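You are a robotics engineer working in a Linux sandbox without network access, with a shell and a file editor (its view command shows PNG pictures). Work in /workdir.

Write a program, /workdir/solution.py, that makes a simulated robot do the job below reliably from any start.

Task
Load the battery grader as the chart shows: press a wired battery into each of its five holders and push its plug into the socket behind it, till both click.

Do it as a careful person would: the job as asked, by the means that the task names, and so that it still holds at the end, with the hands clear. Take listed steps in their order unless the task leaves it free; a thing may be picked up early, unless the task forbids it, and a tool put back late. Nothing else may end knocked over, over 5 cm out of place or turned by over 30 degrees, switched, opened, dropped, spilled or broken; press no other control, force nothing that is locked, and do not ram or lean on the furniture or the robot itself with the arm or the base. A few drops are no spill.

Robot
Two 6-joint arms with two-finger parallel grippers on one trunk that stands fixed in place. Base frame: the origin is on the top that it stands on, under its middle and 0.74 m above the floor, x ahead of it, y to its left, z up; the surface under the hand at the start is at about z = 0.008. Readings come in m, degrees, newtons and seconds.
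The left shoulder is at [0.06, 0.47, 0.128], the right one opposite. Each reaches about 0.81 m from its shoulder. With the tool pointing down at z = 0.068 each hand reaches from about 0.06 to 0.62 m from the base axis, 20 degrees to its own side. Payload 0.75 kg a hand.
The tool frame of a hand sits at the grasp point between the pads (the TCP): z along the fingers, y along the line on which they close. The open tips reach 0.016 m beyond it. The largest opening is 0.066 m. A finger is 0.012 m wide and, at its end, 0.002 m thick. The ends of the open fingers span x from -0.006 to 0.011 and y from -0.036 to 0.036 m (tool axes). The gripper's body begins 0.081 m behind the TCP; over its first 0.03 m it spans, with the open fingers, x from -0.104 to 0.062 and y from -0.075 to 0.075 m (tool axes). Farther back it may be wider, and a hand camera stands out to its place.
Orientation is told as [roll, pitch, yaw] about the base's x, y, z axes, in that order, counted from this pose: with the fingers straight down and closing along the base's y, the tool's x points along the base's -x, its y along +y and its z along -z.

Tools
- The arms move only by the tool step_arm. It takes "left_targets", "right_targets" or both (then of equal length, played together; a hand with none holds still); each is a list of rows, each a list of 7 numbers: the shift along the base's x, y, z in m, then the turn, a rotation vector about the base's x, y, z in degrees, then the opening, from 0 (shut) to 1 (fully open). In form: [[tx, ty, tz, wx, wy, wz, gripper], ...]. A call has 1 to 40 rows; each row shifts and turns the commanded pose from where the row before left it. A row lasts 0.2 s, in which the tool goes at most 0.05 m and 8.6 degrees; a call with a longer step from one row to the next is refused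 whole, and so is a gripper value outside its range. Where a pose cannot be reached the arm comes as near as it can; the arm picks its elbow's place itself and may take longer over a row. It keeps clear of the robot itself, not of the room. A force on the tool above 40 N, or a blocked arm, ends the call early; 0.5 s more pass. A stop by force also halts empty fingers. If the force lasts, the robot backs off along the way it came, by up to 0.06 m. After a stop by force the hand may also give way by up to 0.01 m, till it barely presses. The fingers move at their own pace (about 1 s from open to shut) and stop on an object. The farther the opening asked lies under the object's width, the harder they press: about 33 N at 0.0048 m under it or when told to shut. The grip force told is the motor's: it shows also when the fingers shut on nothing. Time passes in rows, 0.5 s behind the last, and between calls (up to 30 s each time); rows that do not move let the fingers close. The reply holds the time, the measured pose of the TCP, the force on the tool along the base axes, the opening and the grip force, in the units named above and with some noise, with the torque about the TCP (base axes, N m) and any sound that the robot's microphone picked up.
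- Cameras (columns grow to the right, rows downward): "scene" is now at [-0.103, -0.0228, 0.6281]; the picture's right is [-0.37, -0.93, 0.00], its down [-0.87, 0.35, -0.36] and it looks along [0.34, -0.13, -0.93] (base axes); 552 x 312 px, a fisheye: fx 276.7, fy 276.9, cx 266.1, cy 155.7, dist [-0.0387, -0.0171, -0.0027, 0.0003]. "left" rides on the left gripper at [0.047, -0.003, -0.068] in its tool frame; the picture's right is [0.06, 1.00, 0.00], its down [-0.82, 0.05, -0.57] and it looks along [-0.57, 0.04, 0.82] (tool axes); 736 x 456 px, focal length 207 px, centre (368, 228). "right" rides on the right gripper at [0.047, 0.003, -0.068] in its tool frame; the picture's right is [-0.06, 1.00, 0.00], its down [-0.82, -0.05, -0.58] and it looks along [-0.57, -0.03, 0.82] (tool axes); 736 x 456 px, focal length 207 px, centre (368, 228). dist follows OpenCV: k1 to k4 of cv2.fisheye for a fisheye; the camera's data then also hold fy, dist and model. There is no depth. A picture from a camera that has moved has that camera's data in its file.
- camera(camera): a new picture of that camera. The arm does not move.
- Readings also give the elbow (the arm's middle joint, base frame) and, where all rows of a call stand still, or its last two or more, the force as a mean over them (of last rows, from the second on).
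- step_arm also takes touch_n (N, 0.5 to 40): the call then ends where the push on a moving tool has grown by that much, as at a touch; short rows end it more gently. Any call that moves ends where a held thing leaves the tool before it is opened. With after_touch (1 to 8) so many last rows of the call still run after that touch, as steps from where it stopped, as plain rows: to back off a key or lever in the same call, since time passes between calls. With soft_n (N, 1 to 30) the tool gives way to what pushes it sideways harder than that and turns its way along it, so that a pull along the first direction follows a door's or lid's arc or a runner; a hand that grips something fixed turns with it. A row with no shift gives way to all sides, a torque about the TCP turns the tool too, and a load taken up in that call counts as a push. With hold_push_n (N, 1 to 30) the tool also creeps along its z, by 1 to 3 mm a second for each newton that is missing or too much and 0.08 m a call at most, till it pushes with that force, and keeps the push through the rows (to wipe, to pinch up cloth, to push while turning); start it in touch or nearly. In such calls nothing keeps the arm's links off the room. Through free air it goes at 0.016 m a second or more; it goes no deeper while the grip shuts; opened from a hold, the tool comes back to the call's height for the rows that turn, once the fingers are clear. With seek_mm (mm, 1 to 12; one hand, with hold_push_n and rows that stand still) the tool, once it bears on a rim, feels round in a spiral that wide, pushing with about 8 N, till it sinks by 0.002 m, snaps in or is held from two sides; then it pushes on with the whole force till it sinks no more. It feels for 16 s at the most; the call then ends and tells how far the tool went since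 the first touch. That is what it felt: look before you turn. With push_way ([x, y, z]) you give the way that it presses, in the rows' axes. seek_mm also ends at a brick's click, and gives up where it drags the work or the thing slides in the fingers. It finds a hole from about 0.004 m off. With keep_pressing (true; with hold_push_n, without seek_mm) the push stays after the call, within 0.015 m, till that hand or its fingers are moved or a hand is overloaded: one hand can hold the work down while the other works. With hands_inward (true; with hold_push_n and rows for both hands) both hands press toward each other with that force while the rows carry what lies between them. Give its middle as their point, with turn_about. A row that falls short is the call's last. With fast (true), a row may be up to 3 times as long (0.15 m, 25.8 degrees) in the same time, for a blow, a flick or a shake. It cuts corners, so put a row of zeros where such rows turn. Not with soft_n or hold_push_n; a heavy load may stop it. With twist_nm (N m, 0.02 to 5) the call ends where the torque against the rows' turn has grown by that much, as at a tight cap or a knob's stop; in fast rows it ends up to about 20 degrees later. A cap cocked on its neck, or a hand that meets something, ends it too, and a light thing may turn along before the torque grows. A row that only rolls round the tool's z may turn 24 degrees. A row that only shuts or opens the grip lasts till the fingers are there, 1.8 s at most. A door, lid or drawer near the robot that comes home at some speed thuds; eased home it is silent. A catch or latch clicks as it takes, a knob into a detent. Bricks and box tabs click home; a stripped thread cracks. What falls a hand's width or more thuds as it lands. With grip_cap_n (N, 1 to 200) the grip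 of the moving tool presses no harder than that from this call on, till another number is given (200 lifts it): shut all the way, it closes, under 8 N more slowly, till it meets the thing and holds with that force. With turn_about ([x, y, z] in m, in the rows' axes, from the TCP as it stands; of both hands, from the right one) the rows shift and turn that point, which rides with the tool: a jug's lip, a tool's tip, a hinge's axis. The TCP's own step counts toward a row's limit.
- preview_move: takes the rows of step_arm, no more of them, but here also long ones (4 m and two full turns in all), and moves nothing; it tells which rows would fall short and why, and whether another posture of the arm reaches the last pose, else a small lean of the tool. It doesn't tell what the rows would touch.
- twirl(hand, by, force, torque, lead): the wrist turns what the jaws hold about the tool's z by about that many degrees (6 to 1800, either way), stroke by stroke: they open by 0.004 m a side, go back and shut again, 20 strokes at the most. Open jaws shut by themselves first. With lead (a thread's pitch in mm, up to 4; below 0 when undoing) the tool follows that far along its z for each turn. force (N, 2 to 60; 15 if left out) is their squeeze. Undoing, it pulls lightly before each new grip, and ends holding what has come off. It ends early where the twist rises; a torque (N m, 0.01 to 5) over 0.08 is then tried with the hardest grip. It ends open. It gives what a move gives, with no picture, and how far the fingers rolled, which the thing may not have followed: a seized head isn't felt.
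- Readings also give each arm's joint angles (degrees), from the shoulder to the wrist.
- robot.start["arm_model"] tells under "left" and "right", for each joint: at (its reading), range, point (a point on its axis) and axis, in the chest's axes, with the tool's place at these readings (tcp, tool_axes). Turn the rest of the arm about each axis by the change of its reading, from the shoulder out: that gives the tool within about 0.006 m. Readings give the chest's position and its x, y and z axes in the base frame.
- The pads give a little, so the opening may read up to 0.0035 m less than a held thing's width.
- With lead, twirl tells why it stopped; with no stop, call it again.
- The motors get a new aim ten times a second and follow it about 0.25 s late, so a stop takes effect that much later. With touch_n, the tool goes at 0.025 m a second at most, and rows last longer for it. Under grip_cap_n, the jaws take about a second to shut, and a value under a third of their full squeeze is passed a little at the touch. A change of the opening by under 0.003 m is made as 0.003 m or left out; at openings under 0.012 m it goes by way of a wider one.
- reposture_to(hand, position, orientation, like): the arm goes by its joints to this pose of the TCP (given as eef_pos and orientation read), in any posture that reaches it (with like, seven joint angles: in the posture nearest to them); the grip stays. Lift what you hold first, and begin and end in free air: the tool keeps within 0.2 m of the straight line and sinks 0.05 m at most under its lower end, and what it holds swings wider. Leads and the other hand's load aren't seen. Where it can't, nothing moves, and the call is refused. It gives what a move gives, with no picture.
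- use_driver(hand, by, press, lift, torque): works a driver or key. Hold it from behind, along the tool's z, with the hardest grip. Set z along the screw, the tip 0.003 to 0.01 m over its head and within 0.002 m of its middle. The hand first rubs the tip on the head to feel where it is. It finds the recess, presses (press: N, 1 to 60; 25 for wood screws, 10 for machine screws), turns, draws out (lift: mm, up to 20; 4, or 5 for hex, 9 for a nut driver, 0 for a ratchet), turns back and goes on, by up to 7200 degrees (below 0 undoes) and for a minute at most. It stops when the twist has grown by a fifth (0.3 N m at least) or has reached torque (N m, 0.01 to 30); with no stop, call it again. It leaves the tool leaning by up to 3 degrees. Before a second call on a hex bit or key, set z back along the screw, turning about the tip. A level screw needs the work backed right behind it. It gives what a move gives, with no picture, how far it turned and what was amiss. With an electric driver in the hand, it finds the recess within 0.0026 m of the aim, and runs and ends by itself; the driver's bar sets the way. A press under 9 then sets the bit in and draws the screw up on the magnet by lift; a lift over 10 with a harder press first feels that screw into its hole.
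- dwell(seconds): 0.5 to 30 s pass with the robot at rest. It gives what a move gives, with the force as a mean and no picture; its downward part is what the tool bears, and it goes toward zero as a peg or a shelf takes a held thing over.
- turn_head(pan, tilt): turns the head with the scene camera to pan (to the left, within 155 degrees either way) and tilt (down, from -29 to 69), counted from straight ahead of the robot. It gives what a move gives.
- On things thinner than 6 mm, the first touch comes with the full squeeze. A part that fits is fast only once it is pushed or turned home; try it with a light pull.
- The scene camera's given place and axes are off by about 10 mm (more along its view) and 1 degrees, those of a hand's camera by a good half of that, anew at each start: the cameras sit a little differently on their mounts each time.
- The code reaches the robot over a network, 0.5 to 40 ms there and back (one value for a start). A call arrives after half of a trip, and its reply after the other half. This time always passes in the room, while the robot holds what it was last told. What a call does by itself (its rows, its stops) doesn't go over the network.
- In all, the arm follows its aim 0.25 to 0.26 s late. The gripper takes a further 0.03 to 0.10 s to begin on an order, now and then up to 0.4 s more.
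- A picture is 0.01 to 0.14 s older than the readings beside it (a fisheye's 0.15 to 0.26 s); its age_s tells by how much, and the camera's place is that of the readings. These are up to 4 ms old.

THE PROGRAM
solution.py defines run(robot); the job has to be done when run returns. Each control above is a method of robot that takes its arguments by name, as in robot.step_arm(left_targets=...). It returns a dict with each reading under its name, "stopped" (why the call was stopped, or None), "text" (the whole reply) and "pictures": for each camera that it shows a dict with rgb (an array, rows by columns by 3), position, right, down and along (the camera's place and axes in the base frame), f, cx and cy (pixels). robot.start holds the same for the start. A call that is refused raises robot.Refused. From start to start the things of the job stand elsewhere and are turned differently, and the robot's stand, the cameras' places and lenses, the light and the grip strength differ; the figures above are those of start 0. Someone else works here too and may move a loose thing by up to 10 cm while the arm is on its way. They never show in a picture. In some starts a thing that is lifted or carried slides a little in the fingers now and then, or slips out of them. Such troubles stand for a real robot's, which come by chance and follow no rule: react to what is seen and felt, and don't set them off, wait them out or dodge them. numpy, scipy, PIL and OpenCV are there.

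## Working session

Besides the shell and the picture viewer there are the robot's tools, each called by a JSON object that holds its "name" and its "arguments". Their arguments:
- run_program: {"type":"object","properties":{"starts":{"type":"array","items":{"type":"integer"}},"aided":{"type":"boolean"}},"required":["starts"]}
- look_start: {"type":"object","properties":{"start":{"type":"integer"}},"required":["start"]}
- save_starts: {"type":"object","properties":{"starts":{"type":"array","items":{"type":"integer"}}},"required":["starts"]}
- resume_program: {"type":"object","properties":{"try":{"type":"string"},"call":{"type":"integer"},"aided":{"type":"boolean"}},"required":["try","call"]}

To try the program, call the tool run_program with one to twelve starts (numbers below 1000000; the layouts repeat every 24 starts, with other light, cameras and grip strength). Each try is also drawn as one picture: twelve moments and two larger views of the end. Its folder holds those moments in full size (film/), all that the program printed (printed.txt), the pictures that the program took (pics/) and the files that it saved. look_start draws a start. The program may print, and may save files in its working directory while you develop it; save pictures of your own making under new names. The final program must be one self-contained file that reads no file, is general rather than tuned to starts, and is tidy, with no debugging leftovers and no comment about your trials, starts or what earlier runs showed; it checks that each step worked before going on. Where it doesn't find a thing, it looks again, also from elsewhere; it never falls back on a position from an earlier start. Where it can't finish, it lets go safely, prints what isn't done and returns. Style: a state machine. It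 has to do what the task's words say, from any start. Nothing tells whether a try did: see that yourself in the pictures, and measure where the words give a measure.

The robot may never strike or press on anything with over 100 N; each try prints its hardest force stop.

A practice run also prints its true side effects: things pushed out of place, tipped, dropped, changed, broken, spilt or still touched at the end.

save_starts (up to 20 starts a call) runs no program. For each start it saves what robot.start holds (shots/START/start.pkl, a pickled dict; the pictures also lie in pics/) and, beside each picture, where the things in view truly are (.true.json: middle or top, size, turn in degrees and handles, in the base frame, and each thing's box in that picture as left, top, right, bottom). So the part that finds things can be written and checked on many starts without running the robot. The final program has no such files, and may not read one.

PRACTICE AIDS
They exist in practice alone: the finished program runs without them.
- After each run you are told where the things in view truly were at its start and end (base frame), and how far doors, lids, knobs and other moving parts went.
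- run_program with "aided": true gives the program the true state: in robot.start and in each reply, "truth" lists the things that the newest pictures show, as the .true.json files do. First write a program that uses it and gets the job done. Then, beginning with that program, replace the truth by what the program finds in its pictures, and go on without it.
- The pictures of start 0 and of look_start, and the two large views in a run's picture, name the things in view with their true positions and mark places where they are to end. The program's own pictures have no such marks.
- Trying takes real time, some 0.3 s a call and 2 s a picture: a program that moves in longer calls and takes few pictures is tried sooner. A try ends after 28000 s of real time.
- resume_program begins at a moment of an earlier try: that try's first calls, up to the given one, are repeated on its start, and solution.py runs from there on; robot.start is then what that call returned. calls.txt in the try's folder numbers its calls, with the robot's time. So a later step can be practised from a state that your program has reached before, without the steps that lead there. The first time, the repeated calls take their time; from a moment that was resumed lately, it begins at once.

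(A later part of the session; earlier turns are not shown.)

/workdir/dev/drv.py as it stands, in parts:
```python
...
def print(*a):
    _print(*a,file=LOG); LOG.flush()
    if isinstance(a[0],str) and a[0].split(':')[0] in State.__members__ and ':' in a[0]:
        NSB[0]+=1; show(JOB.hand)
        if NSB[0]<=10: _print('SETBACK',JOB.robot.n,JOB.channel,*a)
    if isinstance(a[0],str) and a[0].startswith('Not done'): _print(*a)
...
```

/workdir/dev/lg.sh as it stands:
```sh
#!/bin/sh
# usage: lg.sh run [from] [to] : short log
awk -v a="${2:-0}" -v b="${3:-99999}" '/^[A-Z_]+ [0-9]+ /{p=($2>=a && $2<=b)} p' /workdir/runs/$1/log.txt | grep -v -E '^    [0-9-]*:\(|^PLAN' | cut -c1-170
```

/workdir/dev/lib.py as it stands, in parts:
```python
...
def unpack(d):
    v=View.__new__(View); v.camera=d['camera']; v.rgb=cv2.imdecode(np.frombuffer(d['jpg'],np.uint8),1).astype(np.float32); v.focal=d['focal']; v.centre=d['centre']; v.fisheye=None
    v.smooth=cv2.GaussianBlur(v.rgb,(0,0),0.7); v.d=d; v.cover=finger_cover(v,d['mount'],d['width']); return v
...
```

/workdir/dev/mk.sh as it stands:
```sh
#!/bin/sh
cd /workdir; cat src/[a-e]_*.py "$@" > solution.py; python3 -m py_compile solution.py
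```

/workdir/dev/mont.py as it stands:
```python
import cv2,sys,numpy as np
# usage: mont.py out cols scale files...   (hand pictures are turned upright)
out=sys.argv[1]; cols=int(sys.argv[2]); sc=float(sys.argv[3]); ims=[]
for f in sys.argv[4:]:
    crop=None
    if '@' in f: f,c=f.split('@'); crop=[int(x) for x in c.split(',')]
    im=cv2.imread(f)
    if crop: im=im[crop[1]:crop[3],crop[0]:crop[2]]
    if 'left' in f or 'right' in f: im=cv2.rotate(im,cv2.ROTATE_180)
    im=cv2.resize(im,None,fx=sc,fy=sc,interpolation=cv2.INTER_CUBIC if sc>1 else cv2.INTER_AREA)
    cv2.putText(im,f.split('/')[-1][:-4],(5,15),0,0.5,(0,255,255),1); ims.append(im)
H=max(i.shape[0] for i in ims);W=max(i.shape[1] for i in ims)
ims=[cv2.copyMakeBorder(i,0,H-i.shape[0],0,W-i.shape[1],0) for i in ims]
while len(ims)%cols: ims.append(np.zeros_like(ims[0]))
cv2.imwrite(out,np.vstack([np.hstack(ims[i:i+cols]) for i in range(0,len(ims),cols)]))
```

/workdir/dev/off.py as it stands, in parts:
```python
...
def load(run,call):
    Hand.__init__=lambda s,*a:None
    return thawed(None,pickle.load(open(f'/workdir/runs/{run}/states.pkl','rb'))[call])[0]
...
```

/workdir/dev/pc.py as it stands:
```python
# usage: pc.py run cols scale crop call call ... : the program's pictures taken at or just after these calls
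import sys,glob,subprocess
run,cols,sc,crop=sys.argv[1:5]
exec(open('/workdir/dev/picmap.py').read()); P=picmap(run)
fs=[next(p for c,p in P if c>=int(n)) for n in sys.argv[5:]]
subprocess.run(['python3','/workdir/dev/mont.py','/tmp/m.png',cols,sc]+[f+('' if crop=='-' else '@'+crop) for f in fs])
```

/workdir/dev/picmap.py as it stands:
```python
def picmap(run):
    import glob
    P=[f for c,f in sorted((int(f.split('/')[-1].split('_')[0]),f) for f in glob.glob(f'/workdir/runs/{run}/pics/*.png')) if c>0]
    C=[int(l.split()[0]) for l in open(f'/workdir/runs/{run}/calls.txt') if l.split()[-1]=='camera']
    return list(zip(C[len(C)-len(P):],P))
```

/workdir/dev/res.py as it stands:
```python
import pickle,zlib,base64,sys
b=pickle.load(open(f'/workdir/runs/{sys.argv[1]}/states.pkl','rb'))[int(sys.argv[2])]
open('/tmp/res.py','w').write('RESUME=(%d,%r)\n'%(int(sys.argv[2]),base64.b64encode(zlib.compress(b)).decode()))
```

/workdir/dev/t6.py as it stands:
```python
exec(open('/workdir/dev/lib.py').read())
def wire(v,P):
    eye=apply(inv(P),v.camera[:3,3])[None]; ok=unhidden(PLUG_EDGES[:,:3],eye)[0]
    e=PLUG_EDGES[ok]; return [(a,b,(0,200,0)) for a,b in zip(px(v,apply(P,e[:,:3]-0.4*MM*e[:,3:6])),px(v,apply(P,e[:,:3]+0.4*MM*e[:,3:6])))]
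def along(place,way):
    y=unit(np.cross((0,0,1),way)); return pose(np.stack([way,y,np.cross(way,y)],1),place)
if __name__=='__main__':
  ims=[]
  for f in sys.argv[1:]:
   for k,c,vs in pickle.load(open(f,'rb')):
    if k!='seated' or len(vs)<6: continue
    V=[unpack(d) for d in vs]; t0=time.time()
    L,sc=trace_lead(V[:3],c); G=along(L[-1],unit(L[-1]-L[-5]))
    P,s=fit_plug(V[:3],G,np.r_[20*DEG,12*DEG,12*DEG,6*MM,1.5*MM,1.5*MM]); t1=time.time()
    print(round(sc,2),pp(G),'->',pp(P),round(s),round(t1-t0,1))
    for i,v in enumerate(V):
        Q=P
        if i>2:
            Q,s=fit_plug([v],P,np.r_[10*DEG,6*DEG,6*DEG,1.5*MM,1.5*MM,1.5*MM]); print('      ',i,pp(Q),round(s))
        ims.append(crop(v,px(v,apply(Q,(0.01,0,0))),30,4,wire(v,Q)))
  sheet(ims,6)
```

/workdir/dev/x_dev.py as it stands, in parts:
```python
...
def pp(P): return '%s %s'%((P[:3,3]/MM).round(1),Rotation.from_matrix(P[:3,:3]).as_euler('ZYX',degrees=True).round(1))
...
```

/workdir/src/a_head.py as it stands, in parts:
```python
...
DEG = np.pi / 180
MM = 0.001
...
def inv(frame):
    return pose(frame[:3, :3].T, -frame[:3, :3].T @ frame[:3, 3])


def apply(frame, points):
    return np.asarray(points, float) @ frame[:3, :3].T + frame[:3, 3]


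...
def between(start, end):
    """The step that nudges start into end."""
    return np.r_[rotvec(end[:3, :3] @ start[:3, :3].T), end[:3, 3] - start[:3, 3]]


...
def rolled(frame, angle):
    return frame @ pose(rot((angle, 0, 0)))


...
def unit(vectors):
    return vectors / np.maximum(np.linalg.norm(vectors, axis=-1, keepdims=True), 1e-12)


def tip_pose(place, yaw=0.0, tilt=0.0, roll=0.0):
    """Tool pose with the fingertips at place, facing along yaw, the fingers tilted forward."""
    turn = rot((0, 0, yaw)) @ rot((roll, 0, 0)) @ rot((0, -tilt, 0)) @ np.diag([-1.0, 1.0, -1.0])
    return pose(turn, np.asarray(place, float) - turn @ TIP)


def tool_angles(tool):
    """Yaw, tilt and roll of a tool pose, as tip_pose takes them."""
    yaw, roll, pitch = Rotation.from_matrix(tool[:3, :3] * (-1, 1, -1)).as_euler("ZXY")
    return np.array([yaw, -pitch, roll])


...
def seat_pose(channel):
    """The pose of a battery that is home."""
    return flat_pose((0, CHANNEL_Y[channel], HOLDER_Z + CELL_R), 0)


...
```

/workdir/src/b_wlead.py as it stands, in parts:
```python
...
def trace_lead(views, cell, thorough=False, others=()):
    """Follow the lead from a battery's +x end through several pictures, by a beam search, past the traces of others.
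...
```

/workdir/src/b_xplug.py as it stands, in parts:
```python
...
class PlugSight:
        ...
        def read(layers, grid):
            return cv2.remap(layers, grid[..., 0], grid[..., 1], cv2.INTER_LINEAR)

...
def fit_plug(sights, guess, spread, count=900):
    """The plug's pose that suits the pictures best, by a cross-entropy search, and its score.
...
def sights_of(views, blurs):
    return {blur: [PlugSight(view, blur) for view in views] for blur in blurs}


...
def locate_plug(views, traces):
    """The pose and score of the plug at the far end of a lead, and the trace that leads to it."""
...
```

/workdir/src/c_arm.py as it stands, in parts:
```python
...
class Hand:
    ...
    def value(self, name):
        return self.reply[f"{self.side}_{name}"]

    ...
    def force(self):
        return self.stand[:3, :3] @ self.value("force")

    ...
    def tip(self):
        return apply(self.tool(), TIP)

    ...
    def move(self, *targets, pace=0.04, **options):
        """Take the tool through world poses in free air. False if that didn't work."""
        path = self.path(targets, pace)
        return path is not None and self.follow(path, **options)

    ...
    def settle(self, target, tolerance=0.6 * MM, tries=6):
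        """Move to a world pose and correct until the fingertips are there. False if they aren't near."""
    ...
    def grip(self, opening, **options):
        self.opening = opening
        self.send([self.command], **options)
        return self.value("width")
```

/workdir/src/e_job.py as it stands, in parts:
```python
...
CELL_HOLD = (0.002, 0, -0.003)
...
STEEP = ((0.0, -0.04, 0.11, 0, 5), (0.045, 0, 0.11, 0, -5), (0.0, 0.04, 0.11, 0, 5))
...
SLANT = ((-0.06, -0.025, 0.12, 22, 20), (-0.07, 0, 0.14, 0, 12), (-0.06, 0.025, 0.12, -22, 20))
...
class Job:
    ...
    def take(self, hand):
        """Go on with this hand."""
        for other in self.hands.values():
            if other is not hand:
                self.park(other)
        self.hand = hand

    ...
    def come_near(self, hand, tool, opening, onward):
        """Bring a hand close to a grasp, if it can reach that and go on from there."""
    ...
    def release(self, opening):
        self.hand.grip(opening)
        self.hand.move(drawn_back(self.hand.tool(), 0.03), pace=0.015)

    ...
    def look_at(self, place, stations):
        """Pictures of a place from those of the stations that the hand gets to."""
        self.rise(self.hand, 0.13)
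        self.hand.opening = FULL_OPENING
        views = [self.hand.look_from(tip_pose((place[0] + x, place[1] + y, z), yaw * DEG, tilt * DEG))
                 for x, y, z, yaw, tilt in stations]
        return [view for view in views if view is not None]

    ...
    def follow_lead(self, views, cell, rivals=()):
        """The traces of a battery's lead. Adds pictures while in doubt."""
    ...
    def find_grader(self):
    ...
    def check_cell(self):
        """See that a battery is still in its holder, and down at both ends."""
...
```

View /tmp/m.png

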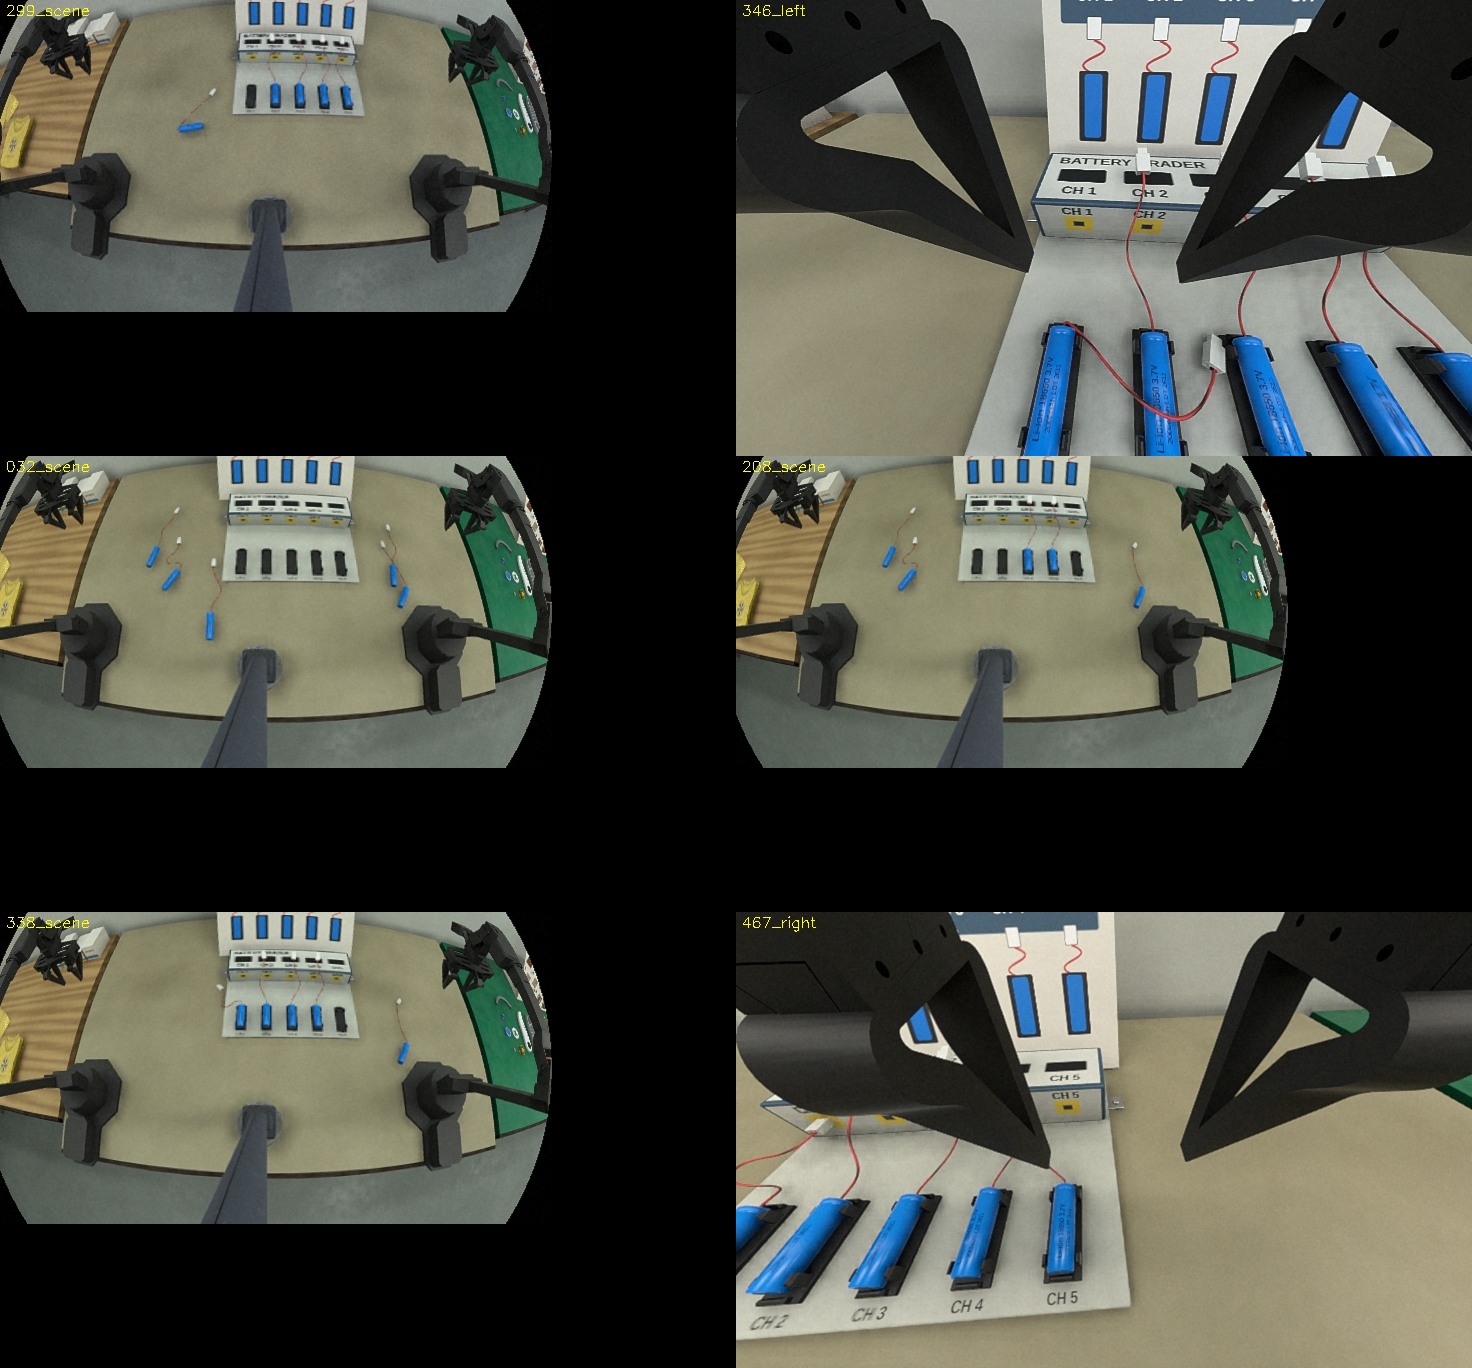

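```bash
cd /workdir; cat > /tmp/r.py <<'EOF'
import glob,re
for r in sorted(glob.glob('/workdir/runs/0[45]*_start*')):
    try: L=open(r+'/log.txt').read().split('\n')
    except: continue
    for i,l in enumerate(L):
        if l.startswith('FETCH '):
            prev=next((x for x in L[i::-1] if 'chose' in x),'')
            out=[]
            for x in L[i+1:i+14]:
                if x.startswith('CHOOSE'): break
                if re.match(r'\s+(pinch|lead|cell|\[)|FETCH:',x): out.append(x.strip()[:70])
            print(r.split('/')[-1],l.split()[1],prev.strip()[6:75],'=>',' ; '.join(out[:4]))
EOF
python3 /tmp/r.py
```

```text
042_start12 184 [-177.5  371.3    7.5] [19.4  1.5  0. ] [ 0.171  0.002 -0.005] -> 0 [ => cell [ -5.1 254.7   7. ] [-1.9  0.3  0. ] [ 0.65 -0.84] ; lead 5 0.53 0 [ 0.167  0.015 -0.003]
042_start12 297 [ -56.2 -191.6    9.7] [134.4  -2.9  -0.1] [-0.082 -0.021 -0.005] ->  => FETCH: the battery is caught ; cell [  -7.9 -249.7    6.1] [-28.4   3.4   0. ] [ 0.56 -0.48] ; lead 5 0.37 0 [0.134 0.053 0.018]
042_start13 261 [-21.5 251.2   9.5] [-169.3   -1.2    0. ] [ 0.02   0.002 -0.011] ->  => FETCH: the plug is not in sight ; cell [-21.4 250.7   8.4] [10.8  0.8 -0. ] [-0.69  0.6 ] ; lead 5 0.04 0 [-0.038  0.02  -0.011] ; lead 8 0.34 0 [-0.036  0.019 -0.011]
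042_start13 336 [-21.4 250.7   8.4] [-169.2   -0.8    0. ] [-0.036  0.019 -0.011] ->  => FETCH: the plug is not in sight ; cell [-21.3 250.4   7.5] [11.   1.2 -0. ] [-0.67  0.68] ; lead 5 0.06 0 [-0.017 -0.049  0.001] ; lead 8 0.1 0 [-0.023 -0.054 -0.002]
042_start13 385 [-21.3 250.4   7.5] [-169.    -1.2    0. ] [-0.017 -0.049  0.001] ->  => FETCH: the plug is not in sight ; cell [-21.5 250.3   7.6] [11.1  1.1 -0. ] [-0.66  0.65] ; lead 5 0.04 0 [-0.017 -0.042 -0.001] ; lead 8 0.05 0 [-0.017 -0.047 -0.002]
042_start21 247 [-111.4  378.3   10.6] [-16.3   0.2   0. ] [ 0.172 -0.001 -0.012] ->  => cell [187.  241.6   6.4] [7.4 0.7 0. ] [ 0.6  -0.82] ; lead 5 0.45 0 [ 0.171 -0.004 -0.007] ; cell [-186.5  306.1    8. ] [15.7  1.  -0. ] [ 0.52 -0.82] ; lead 5 0.54 0 [0.07  0.087 0.043]
046_start12 271 [-182.2  372.6    6.4] [20.4 -1.2 -0. ] [ 0.173 -0.002 -0.013] -> 0 [ => pinch 0.128 [-33.7 426.9   1.3] [11.6  7.8 -0. ] [12. -8.  0.] ; cell [ -3.6 274.2   5.7] [-17.6   2.3   0. ] [ 0.63 -0.6 ] ; lead 5 0.5 0 [0.156 0.031 0.007]
046_start12 373 [ -53.6 -194.1    4.7] [134.5  -5.8  -0.1] [-0.077 -0.02   0.004] ->  => pinch 0.129 [  -1.8 -232.5    1.1] [-12.1   1.5   0. ] [-12.  -1.   0. ; cell [  10.2 -267.3    5.2] [-29.6   2.9   0. ] [ 0.56 -0.48] ; lead 5 0.44 0 [0.128 0.089 0.009]
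046_start13 237 [-26.9 272.6   9.6] [ 6.9 -0.2 -0. ] [ 0.174 -0.02  -0.009] -> 4 [(0, => pinch 0.128 [133.8 273.3   7.4] [-5.1 17.7  0. ] [ -5. -15.   0.] ; cell [ 43.8 324.3   4.9] [-2.6  0.4  0. ] [ 0.64 -0.67] ; lead 5 0.52 0 [ 0.16   0.002 -0.003]
046_start13 272 [ 43.8 324.3   4.9] [-2.6  0.4  0. ] [ 0.16   0.002 -0.003] -> 4 [(0, => pinch 0.128 [188.7 317.8   5.3] [ 5.3 11.8 -0. ] [  5. -12.   0.] ; cell [ 49.3 321.8   6.1] [ 5.4  0.  -0. ] [ 0.58 -0.94] ; lead 5 0.51 0 [ 0.162 -0.036 -0.007]
046_start13 344 [-21.6 251.4   9.5] [-169.1   -0.5    0. ] [ 0.03   0.002 -0.01 ] ->  => pinch 0.081 [ 16.8 238.8   3.4] [ 28.2 -88.2   0. ] [28. -0.  0.] ; cell [-21.9 251.9   8.7] [10.2  0.6 -0. ] [-0.72  0.68] ; lead 5 0.35 0 [-0.057 -0.057 -0.01 ]
046_start13 452 [-21.9 251.9   8.7] [-169.8   -0.6    0. ] [-0.057 -0.057 -0.01 ] ->  => pinch 0.123 [ 16.5 308.1  17.4] [10.4 44.4  0. ] [ 10. -15.   0.] ; cell [-21.3 251.    6.5] [10.   0.6  0. ] [-0.92  0.69] ; lead 5 0.33 0 [-0.048 -0.056 -0.002]
046_start13 485 [-21.3 251.    6.5] [-170.    -0.6   -0. ] [-0.048 -0.056 -0.002] ->  => pinch 0.129 [  5.  314.4  14.8] [11.5 31.1 -0. ] [ 12. -15.   0.] ; cell [ 51.8 243.1   7.7] [32.4 -1.3 -0. ] [ 0.43 -0.88] ; lead 5 0.43 0 [ 0.137 -0.064 -0.004]
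046_start21 244 [-111.4  378.1   10.4] [-16.2   0.    0. ] [ 0.169 -0.    -0.009] ->  => pinch 0.128 [ 35.7 333.4   4.9] [-3.7  8.1  0. ] [-4. -8.  0.] ; FETCH: the battery is caught ; cell [184.5 248.4   7.1] [-4.9  1.8  0. ] [ 0.59 -0.62] ; lead 5 0.42 0 [ 0.171  0.009 -0.004]
050_start11 191 [-104.5 -304.8    5.3] [-36.    1.9  -0. ] [ 0.171  0.    -0.002] ->  => pinch 0.128 [  21.8 -395.4    2.8] [-43.1   8.    0. ] [-43.  -8.   0. ; cell [ 111.5 -343.2    5.6] [-7.1  1.1 -0. ] [ 0.65 -0.72] ; lead 5 0.4 0 [ 0.171  0.017 -0.005]
050_start13 230 [-21.4 250.7   8.7] [-169.4   -1.2    0. ] [0.013 0.012 0.038] -> 1 [ => pinch 0.13 [-21.7 239.5  33.9] [-165.8  -59.3    0. ] [-166.   40.   2 ; cell [-21.2 250.3   7.9] [11.   1.6 -0. ] [-0.87  0.65] ; lead 5 0.2 0 [-0.041 -0.055 -0.004] ; lead 8 0.26 0 [-0.042 -0.054 -0.007]
050_start13 325 [-21.2 250.3   7.9] [-169.    -1.6    0. ] [-0.042 -0.054 -0.007] ->  => pinch 0.129 [ -4.2 308.7   6.1] [25.8 24.   0. ] [ 26. -15.   0.] [-0. ; cell [  3.2 244.9   7.4] [34.7 -0.9 -0. ] [ 0.45 -0.95] ; lead 5 0.43 0 [ 0.127 -0.08  -0.003]
050_start17 2316 [ 116.  -105.7   15.1] [-91.8   0.2  -0. ] [ 0.106 -0.047 -0.017] ->  => pinch 0.128 [  67.8 -204.4   12.5] [-114.    64.9    0. ] [-114.  -15. ; cell [ 116.2 -106.    13.5] [-91.4   0.   -0. ] [ 0.66 -0.61] ; lead 5 0.45 0 [ 0.106 -0.049 -0.016]
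050_start17 2405 [ 116.2 -105.7   14.2] [-90.9  -0.    0. ] [ 0.104 -0.05  -0.017] ->  => pinch 0.128 [  66.8 -205.1   12.8] [-114.9   64.5    0. ] [-115.  -15. ; cell [ 116.4 -105.6   14.6] [-90.8   0.6  -0. ] [ 0.66 -0.77] ; lead 5 0.45 0 [ 0.107 -0.048 -0.016]
050_start17 2494 [ 116.4 -106.    13.7] [-91.    0.2  -0. ] [ 0.106 -0.048 -0.016] ->  => pinch 0.129 [  69.1 -205.6   12.5] [-115.    62.5    0. ] [-115.  -15. ; cell [ 116.2 -105.6   14.2] [-91.3  -0.2   0. ] [ 0.66 -0.79] ; lead 5 0.45 0 [ 0.106 -0.046 -0.015]
050_start17 2588 [ 116.3 -105.9   14.7] [-90.2   2.9  -0. ] [ 0.107 -0.048 -0.012] ->  => pinch 0.114 [  73.3 -197.9   24.9] [-92.9  52.5   0. ] [-93. -15.   0. ; cell [  12.4 -257.3    5.4] [-15.8   2.    0. ] [ 0.54 -0.63] ; lead 5 0.34 0 [ 0.127  0.026 -0.003]
050_start21 232 [-111.3  377.7    9.7] [-16.3   0.2   0. ] [ 0.172 -0.001 -0.012] ->  => pinch 0.129 [ 40.3 332.7   5.2] [-10.9  17.9   0. ] [-11. -15.   0.] [ ; cell [ -5.6 268.6   7.2] [-2.9  1.9 -0. ] [ 0.68 -0.65] ; lead 5 0.44 0 [ 0.173  0.006 -0.004] ; cell [-185.9  305.8    8.3] [20.   0.2  0. ] [ 0.64 -0.82]
```

```bash
cd /workdir; python3 dev/pc.py 053_start16 2 0.9 - 318 326 335 343
```

```text
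(no output)
```

View /tmp/m.png

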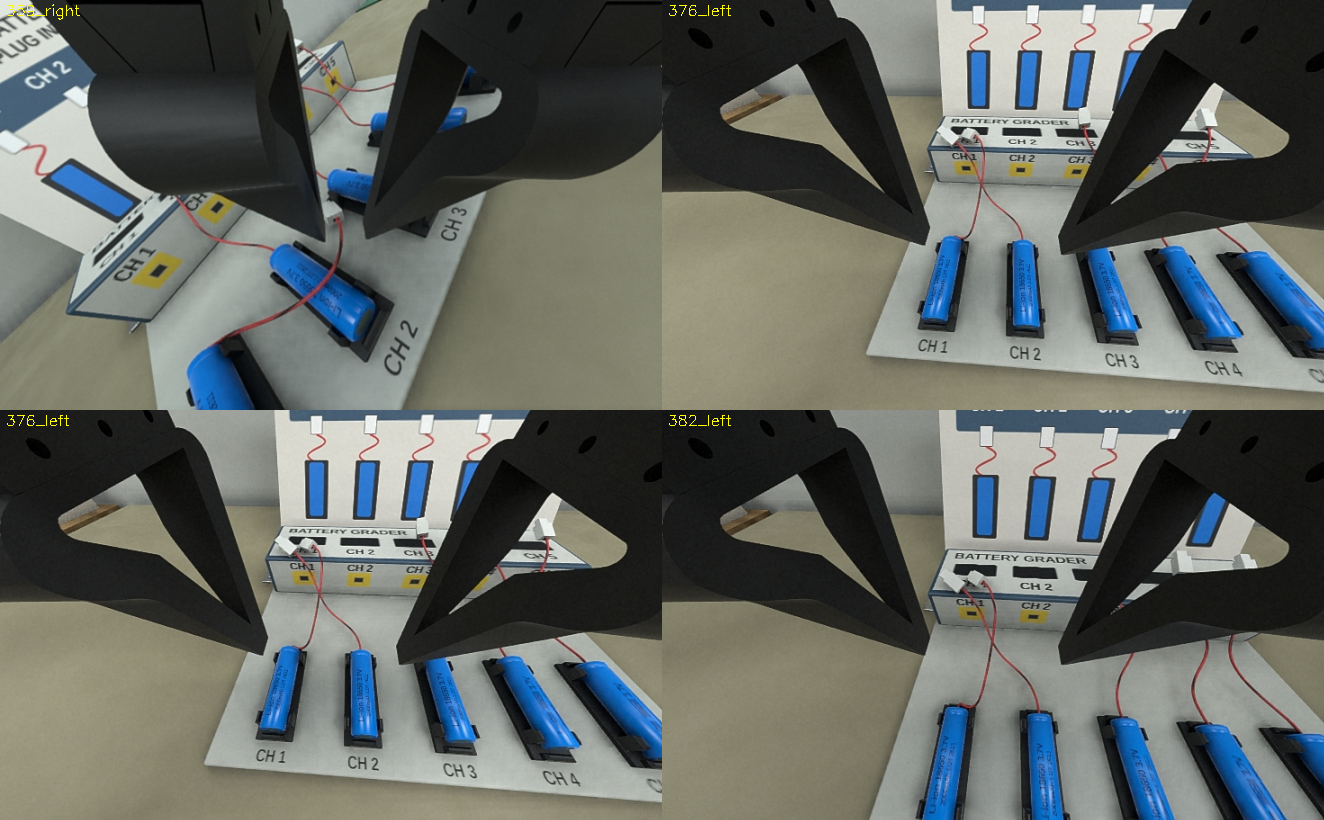

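```bash
cd /workdir; cat > /tmp/exp2.py <<'EOF'
def STOP(job,state):
    job.channel=0; seat=seat_pose(0); hand=job.hands['left']; job.take(hand)
    def look():
        views=job.look_at((0.15,seat[1,3]),SLANT+STEEP); P,s,_=locate_plug(views,job.follow_lead(views,seat)); _print('plug',pp(P),round(s))
    for r0,r1 in ((25,-25),(25,-25)):
        hold=tip_pose(CELL_HOLD,0,15*DEG)
        tool=rolled(seat,r0*DEG)@hold
        _print(job.come_near(hand,tool,0.026,[])); hand.find_grader(hand.look()); _print(hand.settle(tool,1*MM,4)); hand.grip(0)
        for r in np.linspace(r0,r1,6):
            ok=hand.move(rolled(seat,r*DEG)@hold)
            _print(r,ok,(tool_angles(hand.tool())/DEG).round(1),(apply(inv(seat),hand.tip())/MM).round(1),hand.force().round(0),hand.value('moment'),hand.value('width'),hand.sounds[-1:])
        job.release(0.026); look()
    job.goal=0; job.check_cell()
    return True
EOF
python3 dev/res.py 053_start23 298; dev/mk.sh dev/x_dev.py dev/drv.py /tmp/res.py /tmp/exp2.py
```

```text
(no output)
```

{"name": "resume_program", "arguments": {"try": "053_start23", "call": 298}}

```text
start 23: the program ran to its end; ended at 429 s after 78 calls; force stops 0; side effects: none; picture: runs/054_start23/film.png
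truly, at the start (base frame, m): red battery lead middle [0.483, 0.322, 0.003]; wired battery middle [0.385, 0.34, 0.009], turned -104.0 degrees; red battery lead middle [0.418, 0.192, 0.004]; wired battery middle [0.321, 0.219, 0.009], turned -110.0 degrees; white lead plug middle [0.489, 0.157, 0.004], turned -110.0 degrees; red battery lead middle [0.471, 0.211, 0.003]; wired battery middle [0.387, 0.156, 0.009], turned -62.0 degrees; white lead plug middle [0.545, 0.241, 0.004], turned -62.0 degrees; red battery lead middle [0.294, -0.285, 0.003]; wired battery middle [0.197, -0.261, 0.009], turned -99.0 degrees; white lead plug middle [0.374, -0.289, 0.004], turned -99.0 degrees; red battery lead middle [0.364, -0.428, 0.003]; wired battery middle [0.264, -0.433, 0.009], turned -92.0 degrees; white lead plug middle [0.444, -0.441, 0.004], turned -92.0 degrees; loading chart middle [0.655, -0.091, 0.133], turned -89.0 degrees
truly, at the end (base frame, m): red battery lead middle [0.424, -0.004, 0.042]; wired battery middle [0.331, -0.014, 0.021], turned -90.0 degrees; white lead plug middle [0.491, -0.005, 0.084], turned -84.0 degrees; red battery lead middle [0.426, 0.058, 0.038]; wired battery middle [0.331, 0.052, 0.022], turned -90.0 degrees; white lead plug middle [0.485, 0.062, 0.087], turned -113.0 degrees; red battery lead middle [0.424, -0.067, 0.04]; wired battery middle [0.331, -0.08, 0.022], turned -90.0 degrees; red battery lead middle [0.423, -0.159, 0.041]; wired battery middle [0.33, -0.146, 0.021], turned -90.0 degrees; white lead plug middle [0.491, -0.156, 0.083], turned -96.0 degrees; red battery lead middle [0.423, -0.202, 0.041]; wired battery middle [0.33, -0.212, 0.021], turned -90.0 degrees; white lead plug middle [0.49, -0.208, 0.083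], turned -88.0 degrees; loading chart middle [0.655, -0.091, 0.133], turned -89.0 degrees
True
False
25.0 True [ 0.3 15.4 25. ] [ 1.8  1.3 -1.4] [-3. -1. 14.] [0.13, -0.01, 0.05] 0.0172 ['snap']
15.0 True [ 0.  14.9 15.1] [ 1.9  0.7 -1.4] [-2. -0. 11.] [0.21, -0.07, -0.07] 0.0172 ['snap']
5.0 True [ 0.  14.9  4.9] [ 2.4  0.3 -1.4] [-2.  1. 12.] [0.22, 0.04, -0.09] 0.0172 ['snap']
-5.0 True [ 0.2 15.1 -4.8] [ 2.8 -0.2 -1.6] [-4.  3. 12.] [0.21, 0.04, -0.12] 0.0172 ['snap']
-15.0 False [  0.2  15.  -15.3] [ 2.8 -0.8 -1.5] [-5.  6. 14.] [0.23, -0.03, -0.03] 0.0172 ['snap']
-25.0 False [  0.3  15.  -25.3] [ 2.9 -1.  -1.4] [-5.  7. 14.] [0.17, 0.14, -0.15] 0.0172 ['snap']
plug [159.4 139.4  70.1] [  7.6 -19.8  13.1] 71
False
True
25.0 True [ 0.  14.8 25. ] [ 2.2  0.7 -1.7] [-2.  5.  2.] [-0.01, -0.17, -0.12] 0.0175 ['snap']
15.0 True [-0.  14.8 15. ] [ 2.3  0.1 -2. ] [-0. -0.  2.] [0.16, -0.01, 0.03] 0.0175 ['snap']
5.0 True [ 0.2 15.   5.1] [ 2.1 -0.5 -1.7] [-2.  0.  3.] [0.18, -0.06, -0.19] 0.0175 ['snap']
-5.0 True [ 0.1 15.1 -5.2] [ 2.2 -1.  -1.6] [-1.  0.  3.] [0.12, 0.09, -0.08] 0.0175 ['snap']
-15.0 True [  0.1  14.8 -14.9] [ 2.2 -1.4 -1.5] [-2.  2.  3.] [0.17, -0.02, -0.06] 0.0175 ['snap']
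-25.0 True [ -0.1  15.2 -25.3] [ 2.3 -1.7 -1. ] [-2.  2.  3.] [0.17, 0.03, -0.06] 0.0175 ['snap']
plug [144.8 140.2  80. ] [ 26.7 -56.6 -59.8] 52
seated [0, 1, 2, 3, 4] plugged set()
```

```bash
cd /workdir; cat > dev/mkplug.py <<'EOF'
# cases of FIND_PLUG with the later close fit as the reference
exec(open('/workdir/dev/off.py').read())
C=[]
for r in sorted(glob.glob('/workdir/runs/05[0-9]_start*')+glob.glob('/workdir/runs/06[0-9]_start*')):
    D=pickle.load(open(r+'/data.pkl','rb')); S=pickle.load(open(r+'/states.pkl','rb'))
    for i,(tag,P,vs) in enumerate(D):
        if tag=='plug' and [d[0] for d in D[i+1:i+3]]==['pregrasp']*2 and np.linalg.norm(between(D[i+1][1],D[i+2][1])[:3])<8*DEG:
            ch=pickle.loads(S[max(k for k in S if k<vs[0]['n'])])[1]['channel']
            C.append((r.split('/')[-1],vs[0]['n'],ch,vs[:3],D[i+1][1]))
pickle.dump(C,open('/workdir/dev/plugs.pkl','wb')); print(len(C))
EOF
python3 dev/mkplug.py; cat > /tmp/t.py <<'EOF'
exec(open('/workdir/dev/off.py').read())
from multiprocessing import Pool
cv2.setNumThreads(1)
C=pickle.load(open('/workdir/dev/plugs.pkl','rb'))
def one(c):
    run,n,ch,vs,ref=c; views=[unpack(d) for d in vs]
    tr=trace_lead(views,seat_pose(ch)); P,s,lead=locate_plug(views,tr)
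    Q,s2=fit_plug(sights_of(views,(1.3,0.8)),ref,np.r_[4*DEG,3*DEG,4*DEG,[1.5*MM]*3],400)
    return run,n,ch,tr,P,s,Q,s2,ref
R=Pool(2).map(one,C); pickle.dump(R,open('/tmp/R.pkl','wb'))
pit=lambda P:np.arcsin(P[2,0])/DEG
for run,n,ch,tr,P,s,Q,s2,ref in R:
    if abs(pit(P)-pit(ref))>12: print(run,n,ch,'fit %.0f s%.0f | ref %.0f -> %.0f s%.0f | lead %.0f'%(pit(P),s,pit(ref),pit(Q),s2,np.arcsin(unit(tr[0][0][-1]-tr[0][0][-4])[2])/DEG))
EOF
time OMP_NUM_THREADS=1 python3 /tmp/t.py
```

```text
265
Still running in the background as job /tmp/bash_jobs.1000/f6b2054582e2 (pid 4576).
```

```bash
cd /workdir; dev/lg.sh 053_start10 1470 1720 | grep -v -E "^    (lead|belongs True|touch)|preview|^TOUCH_PANEL |^CARRY|^PUSH" | cut -c1-130 | head -70
```

```text
CHECK_CELL 1484 left 2
    seat [ 0.  -0.  -0.1] [ 0.  -0.3 -0. ] [1, 1] 0.0
CHECK_CELL: the battery has left its holder
    right tip [ -0.9  39.3 109.4] rot [-0.1 -5.   0. ] F [-2.2 -5.2 -1.4] w 0.066 g 0.2 n 1492
SURVEY 1496 right 2
INSPECT 1499 right 2
    cell [  0.5 -66.   21.2] [ 0.2 -0.3 -0. ] [ 0.47 -1.13]
CHOOSE 1532 right 2
    chose [  0.5 -66.   21.2] [ 0.2 -0.3 -0. ] [ 0.109 -0.001  0.007] -> 2 []
PICK_CELL 1532 right 2
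   [1547] ['heard: pop, pop']
   [1549] ['heard: pop']
PRESS_CELL 1549 right 2
    held cell [-7.3  0.9 -1.4] [-0.9  1.5 -0. ] [3, 12, 5]
PRESS_CELL: the battery is not seen between the fingers
    right tip [ 5.  -4.7 45.4] rot [  0.1 -14.5  -0.7] F [0.6 0.6 1.1] w 0.0173 g 29.1 n 1550
SURVEY 1556 right 2
INSPECT 1559 right 2
    cell [-8.7 -0.8 22.8] [-1.7 12.9 -0.2] [ 0.75 -0.63]
    cell [-87.6  27.    5.3] [-55.1   4.8  -0. ] [-1.04  0.39]
CHOOSE 1589 right 2
    chose [-8.7 -0.8 22.8] [-1.7 12.9 -0.2] [0.126 0.035 0.018] -> 2 []
PICK_CELL 1589 right 2
PRESS_CELL 1606 right 2
    held cell [-5.2  0.1 -0.2] [-0.2 -6.5  0. ] [43, 54, 45]
    held cell [ 0.  -0.  -0.1] [-0. -0.  0.] [54, 54, 48]
   [1623] ['heard: snap']
CHECK_CELL 1627 right 2
    seat [-0.1 -0.   0.4] [-0.   1.5 -0. ] [51, 51] 1.3
CHECK_PLUG 1635 left 0
    gap 0.5 71 [np.float64(0.5), np.float64(1.0)]
CHECK_CELL 1641 left 0
    seat [0. 0. 0.] [0. 0. 0.] [0, 0] 0.0
CHECK_CELL: the battery has left its holder
    right tip [  0.1 -23.7 106.7] rot [-0.3 -4.9  0.1] F [-2.5 -3.8 -0.5] w 0.066 g 0.0 n 1649
SURVEY 1652 right 3
INSPECT 1655 right 3
CHOOSE 1655 right 3
    chose [-87.6  27.    5.3] [124.9  -4.8   0. ] [-0.013  0.078 -0.007] -> 3 []
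PICK_CELL 1655 right 3
PRESS_CELL 1673 right 3
    held cell [-2.2 -0.   0.7] [ 0.1 -3.5 -0. ] [48, 49, 46]
    held cell [ 0.  -0.  -0.1] [ 0.1 -0.2 -0. ] [48, 49, 42]
   [1691] ['heard: snap']
CHECK_CELL 1695 right 3
    seat [-0.  -0.1  0.4] [-0.   1.5 -0. ] [50, 52] 1.2
CHECK_PLUG 1703 left 0
    gap 0.5 69 [np.float64(1.0), np.float64(0.5)]
CHECK_CELL 1709 left 0
    seat [-0.8 -0.1  1.3] [-0.   1.5 -0. ] [53, 51] 2.2
CHECK_PLUG 1717 right 3
    gap 2.5 -23 [np.float64(0.0), np.float64(2.5)]
CHECK_PLUG: the plug is not in its socket
    right tip [103.1 -82.3 111.9] rot [-0.1  4.7  0.3] F [-4.  -2.7 -1.6] w 0.066 g 0.0 n 1724
```

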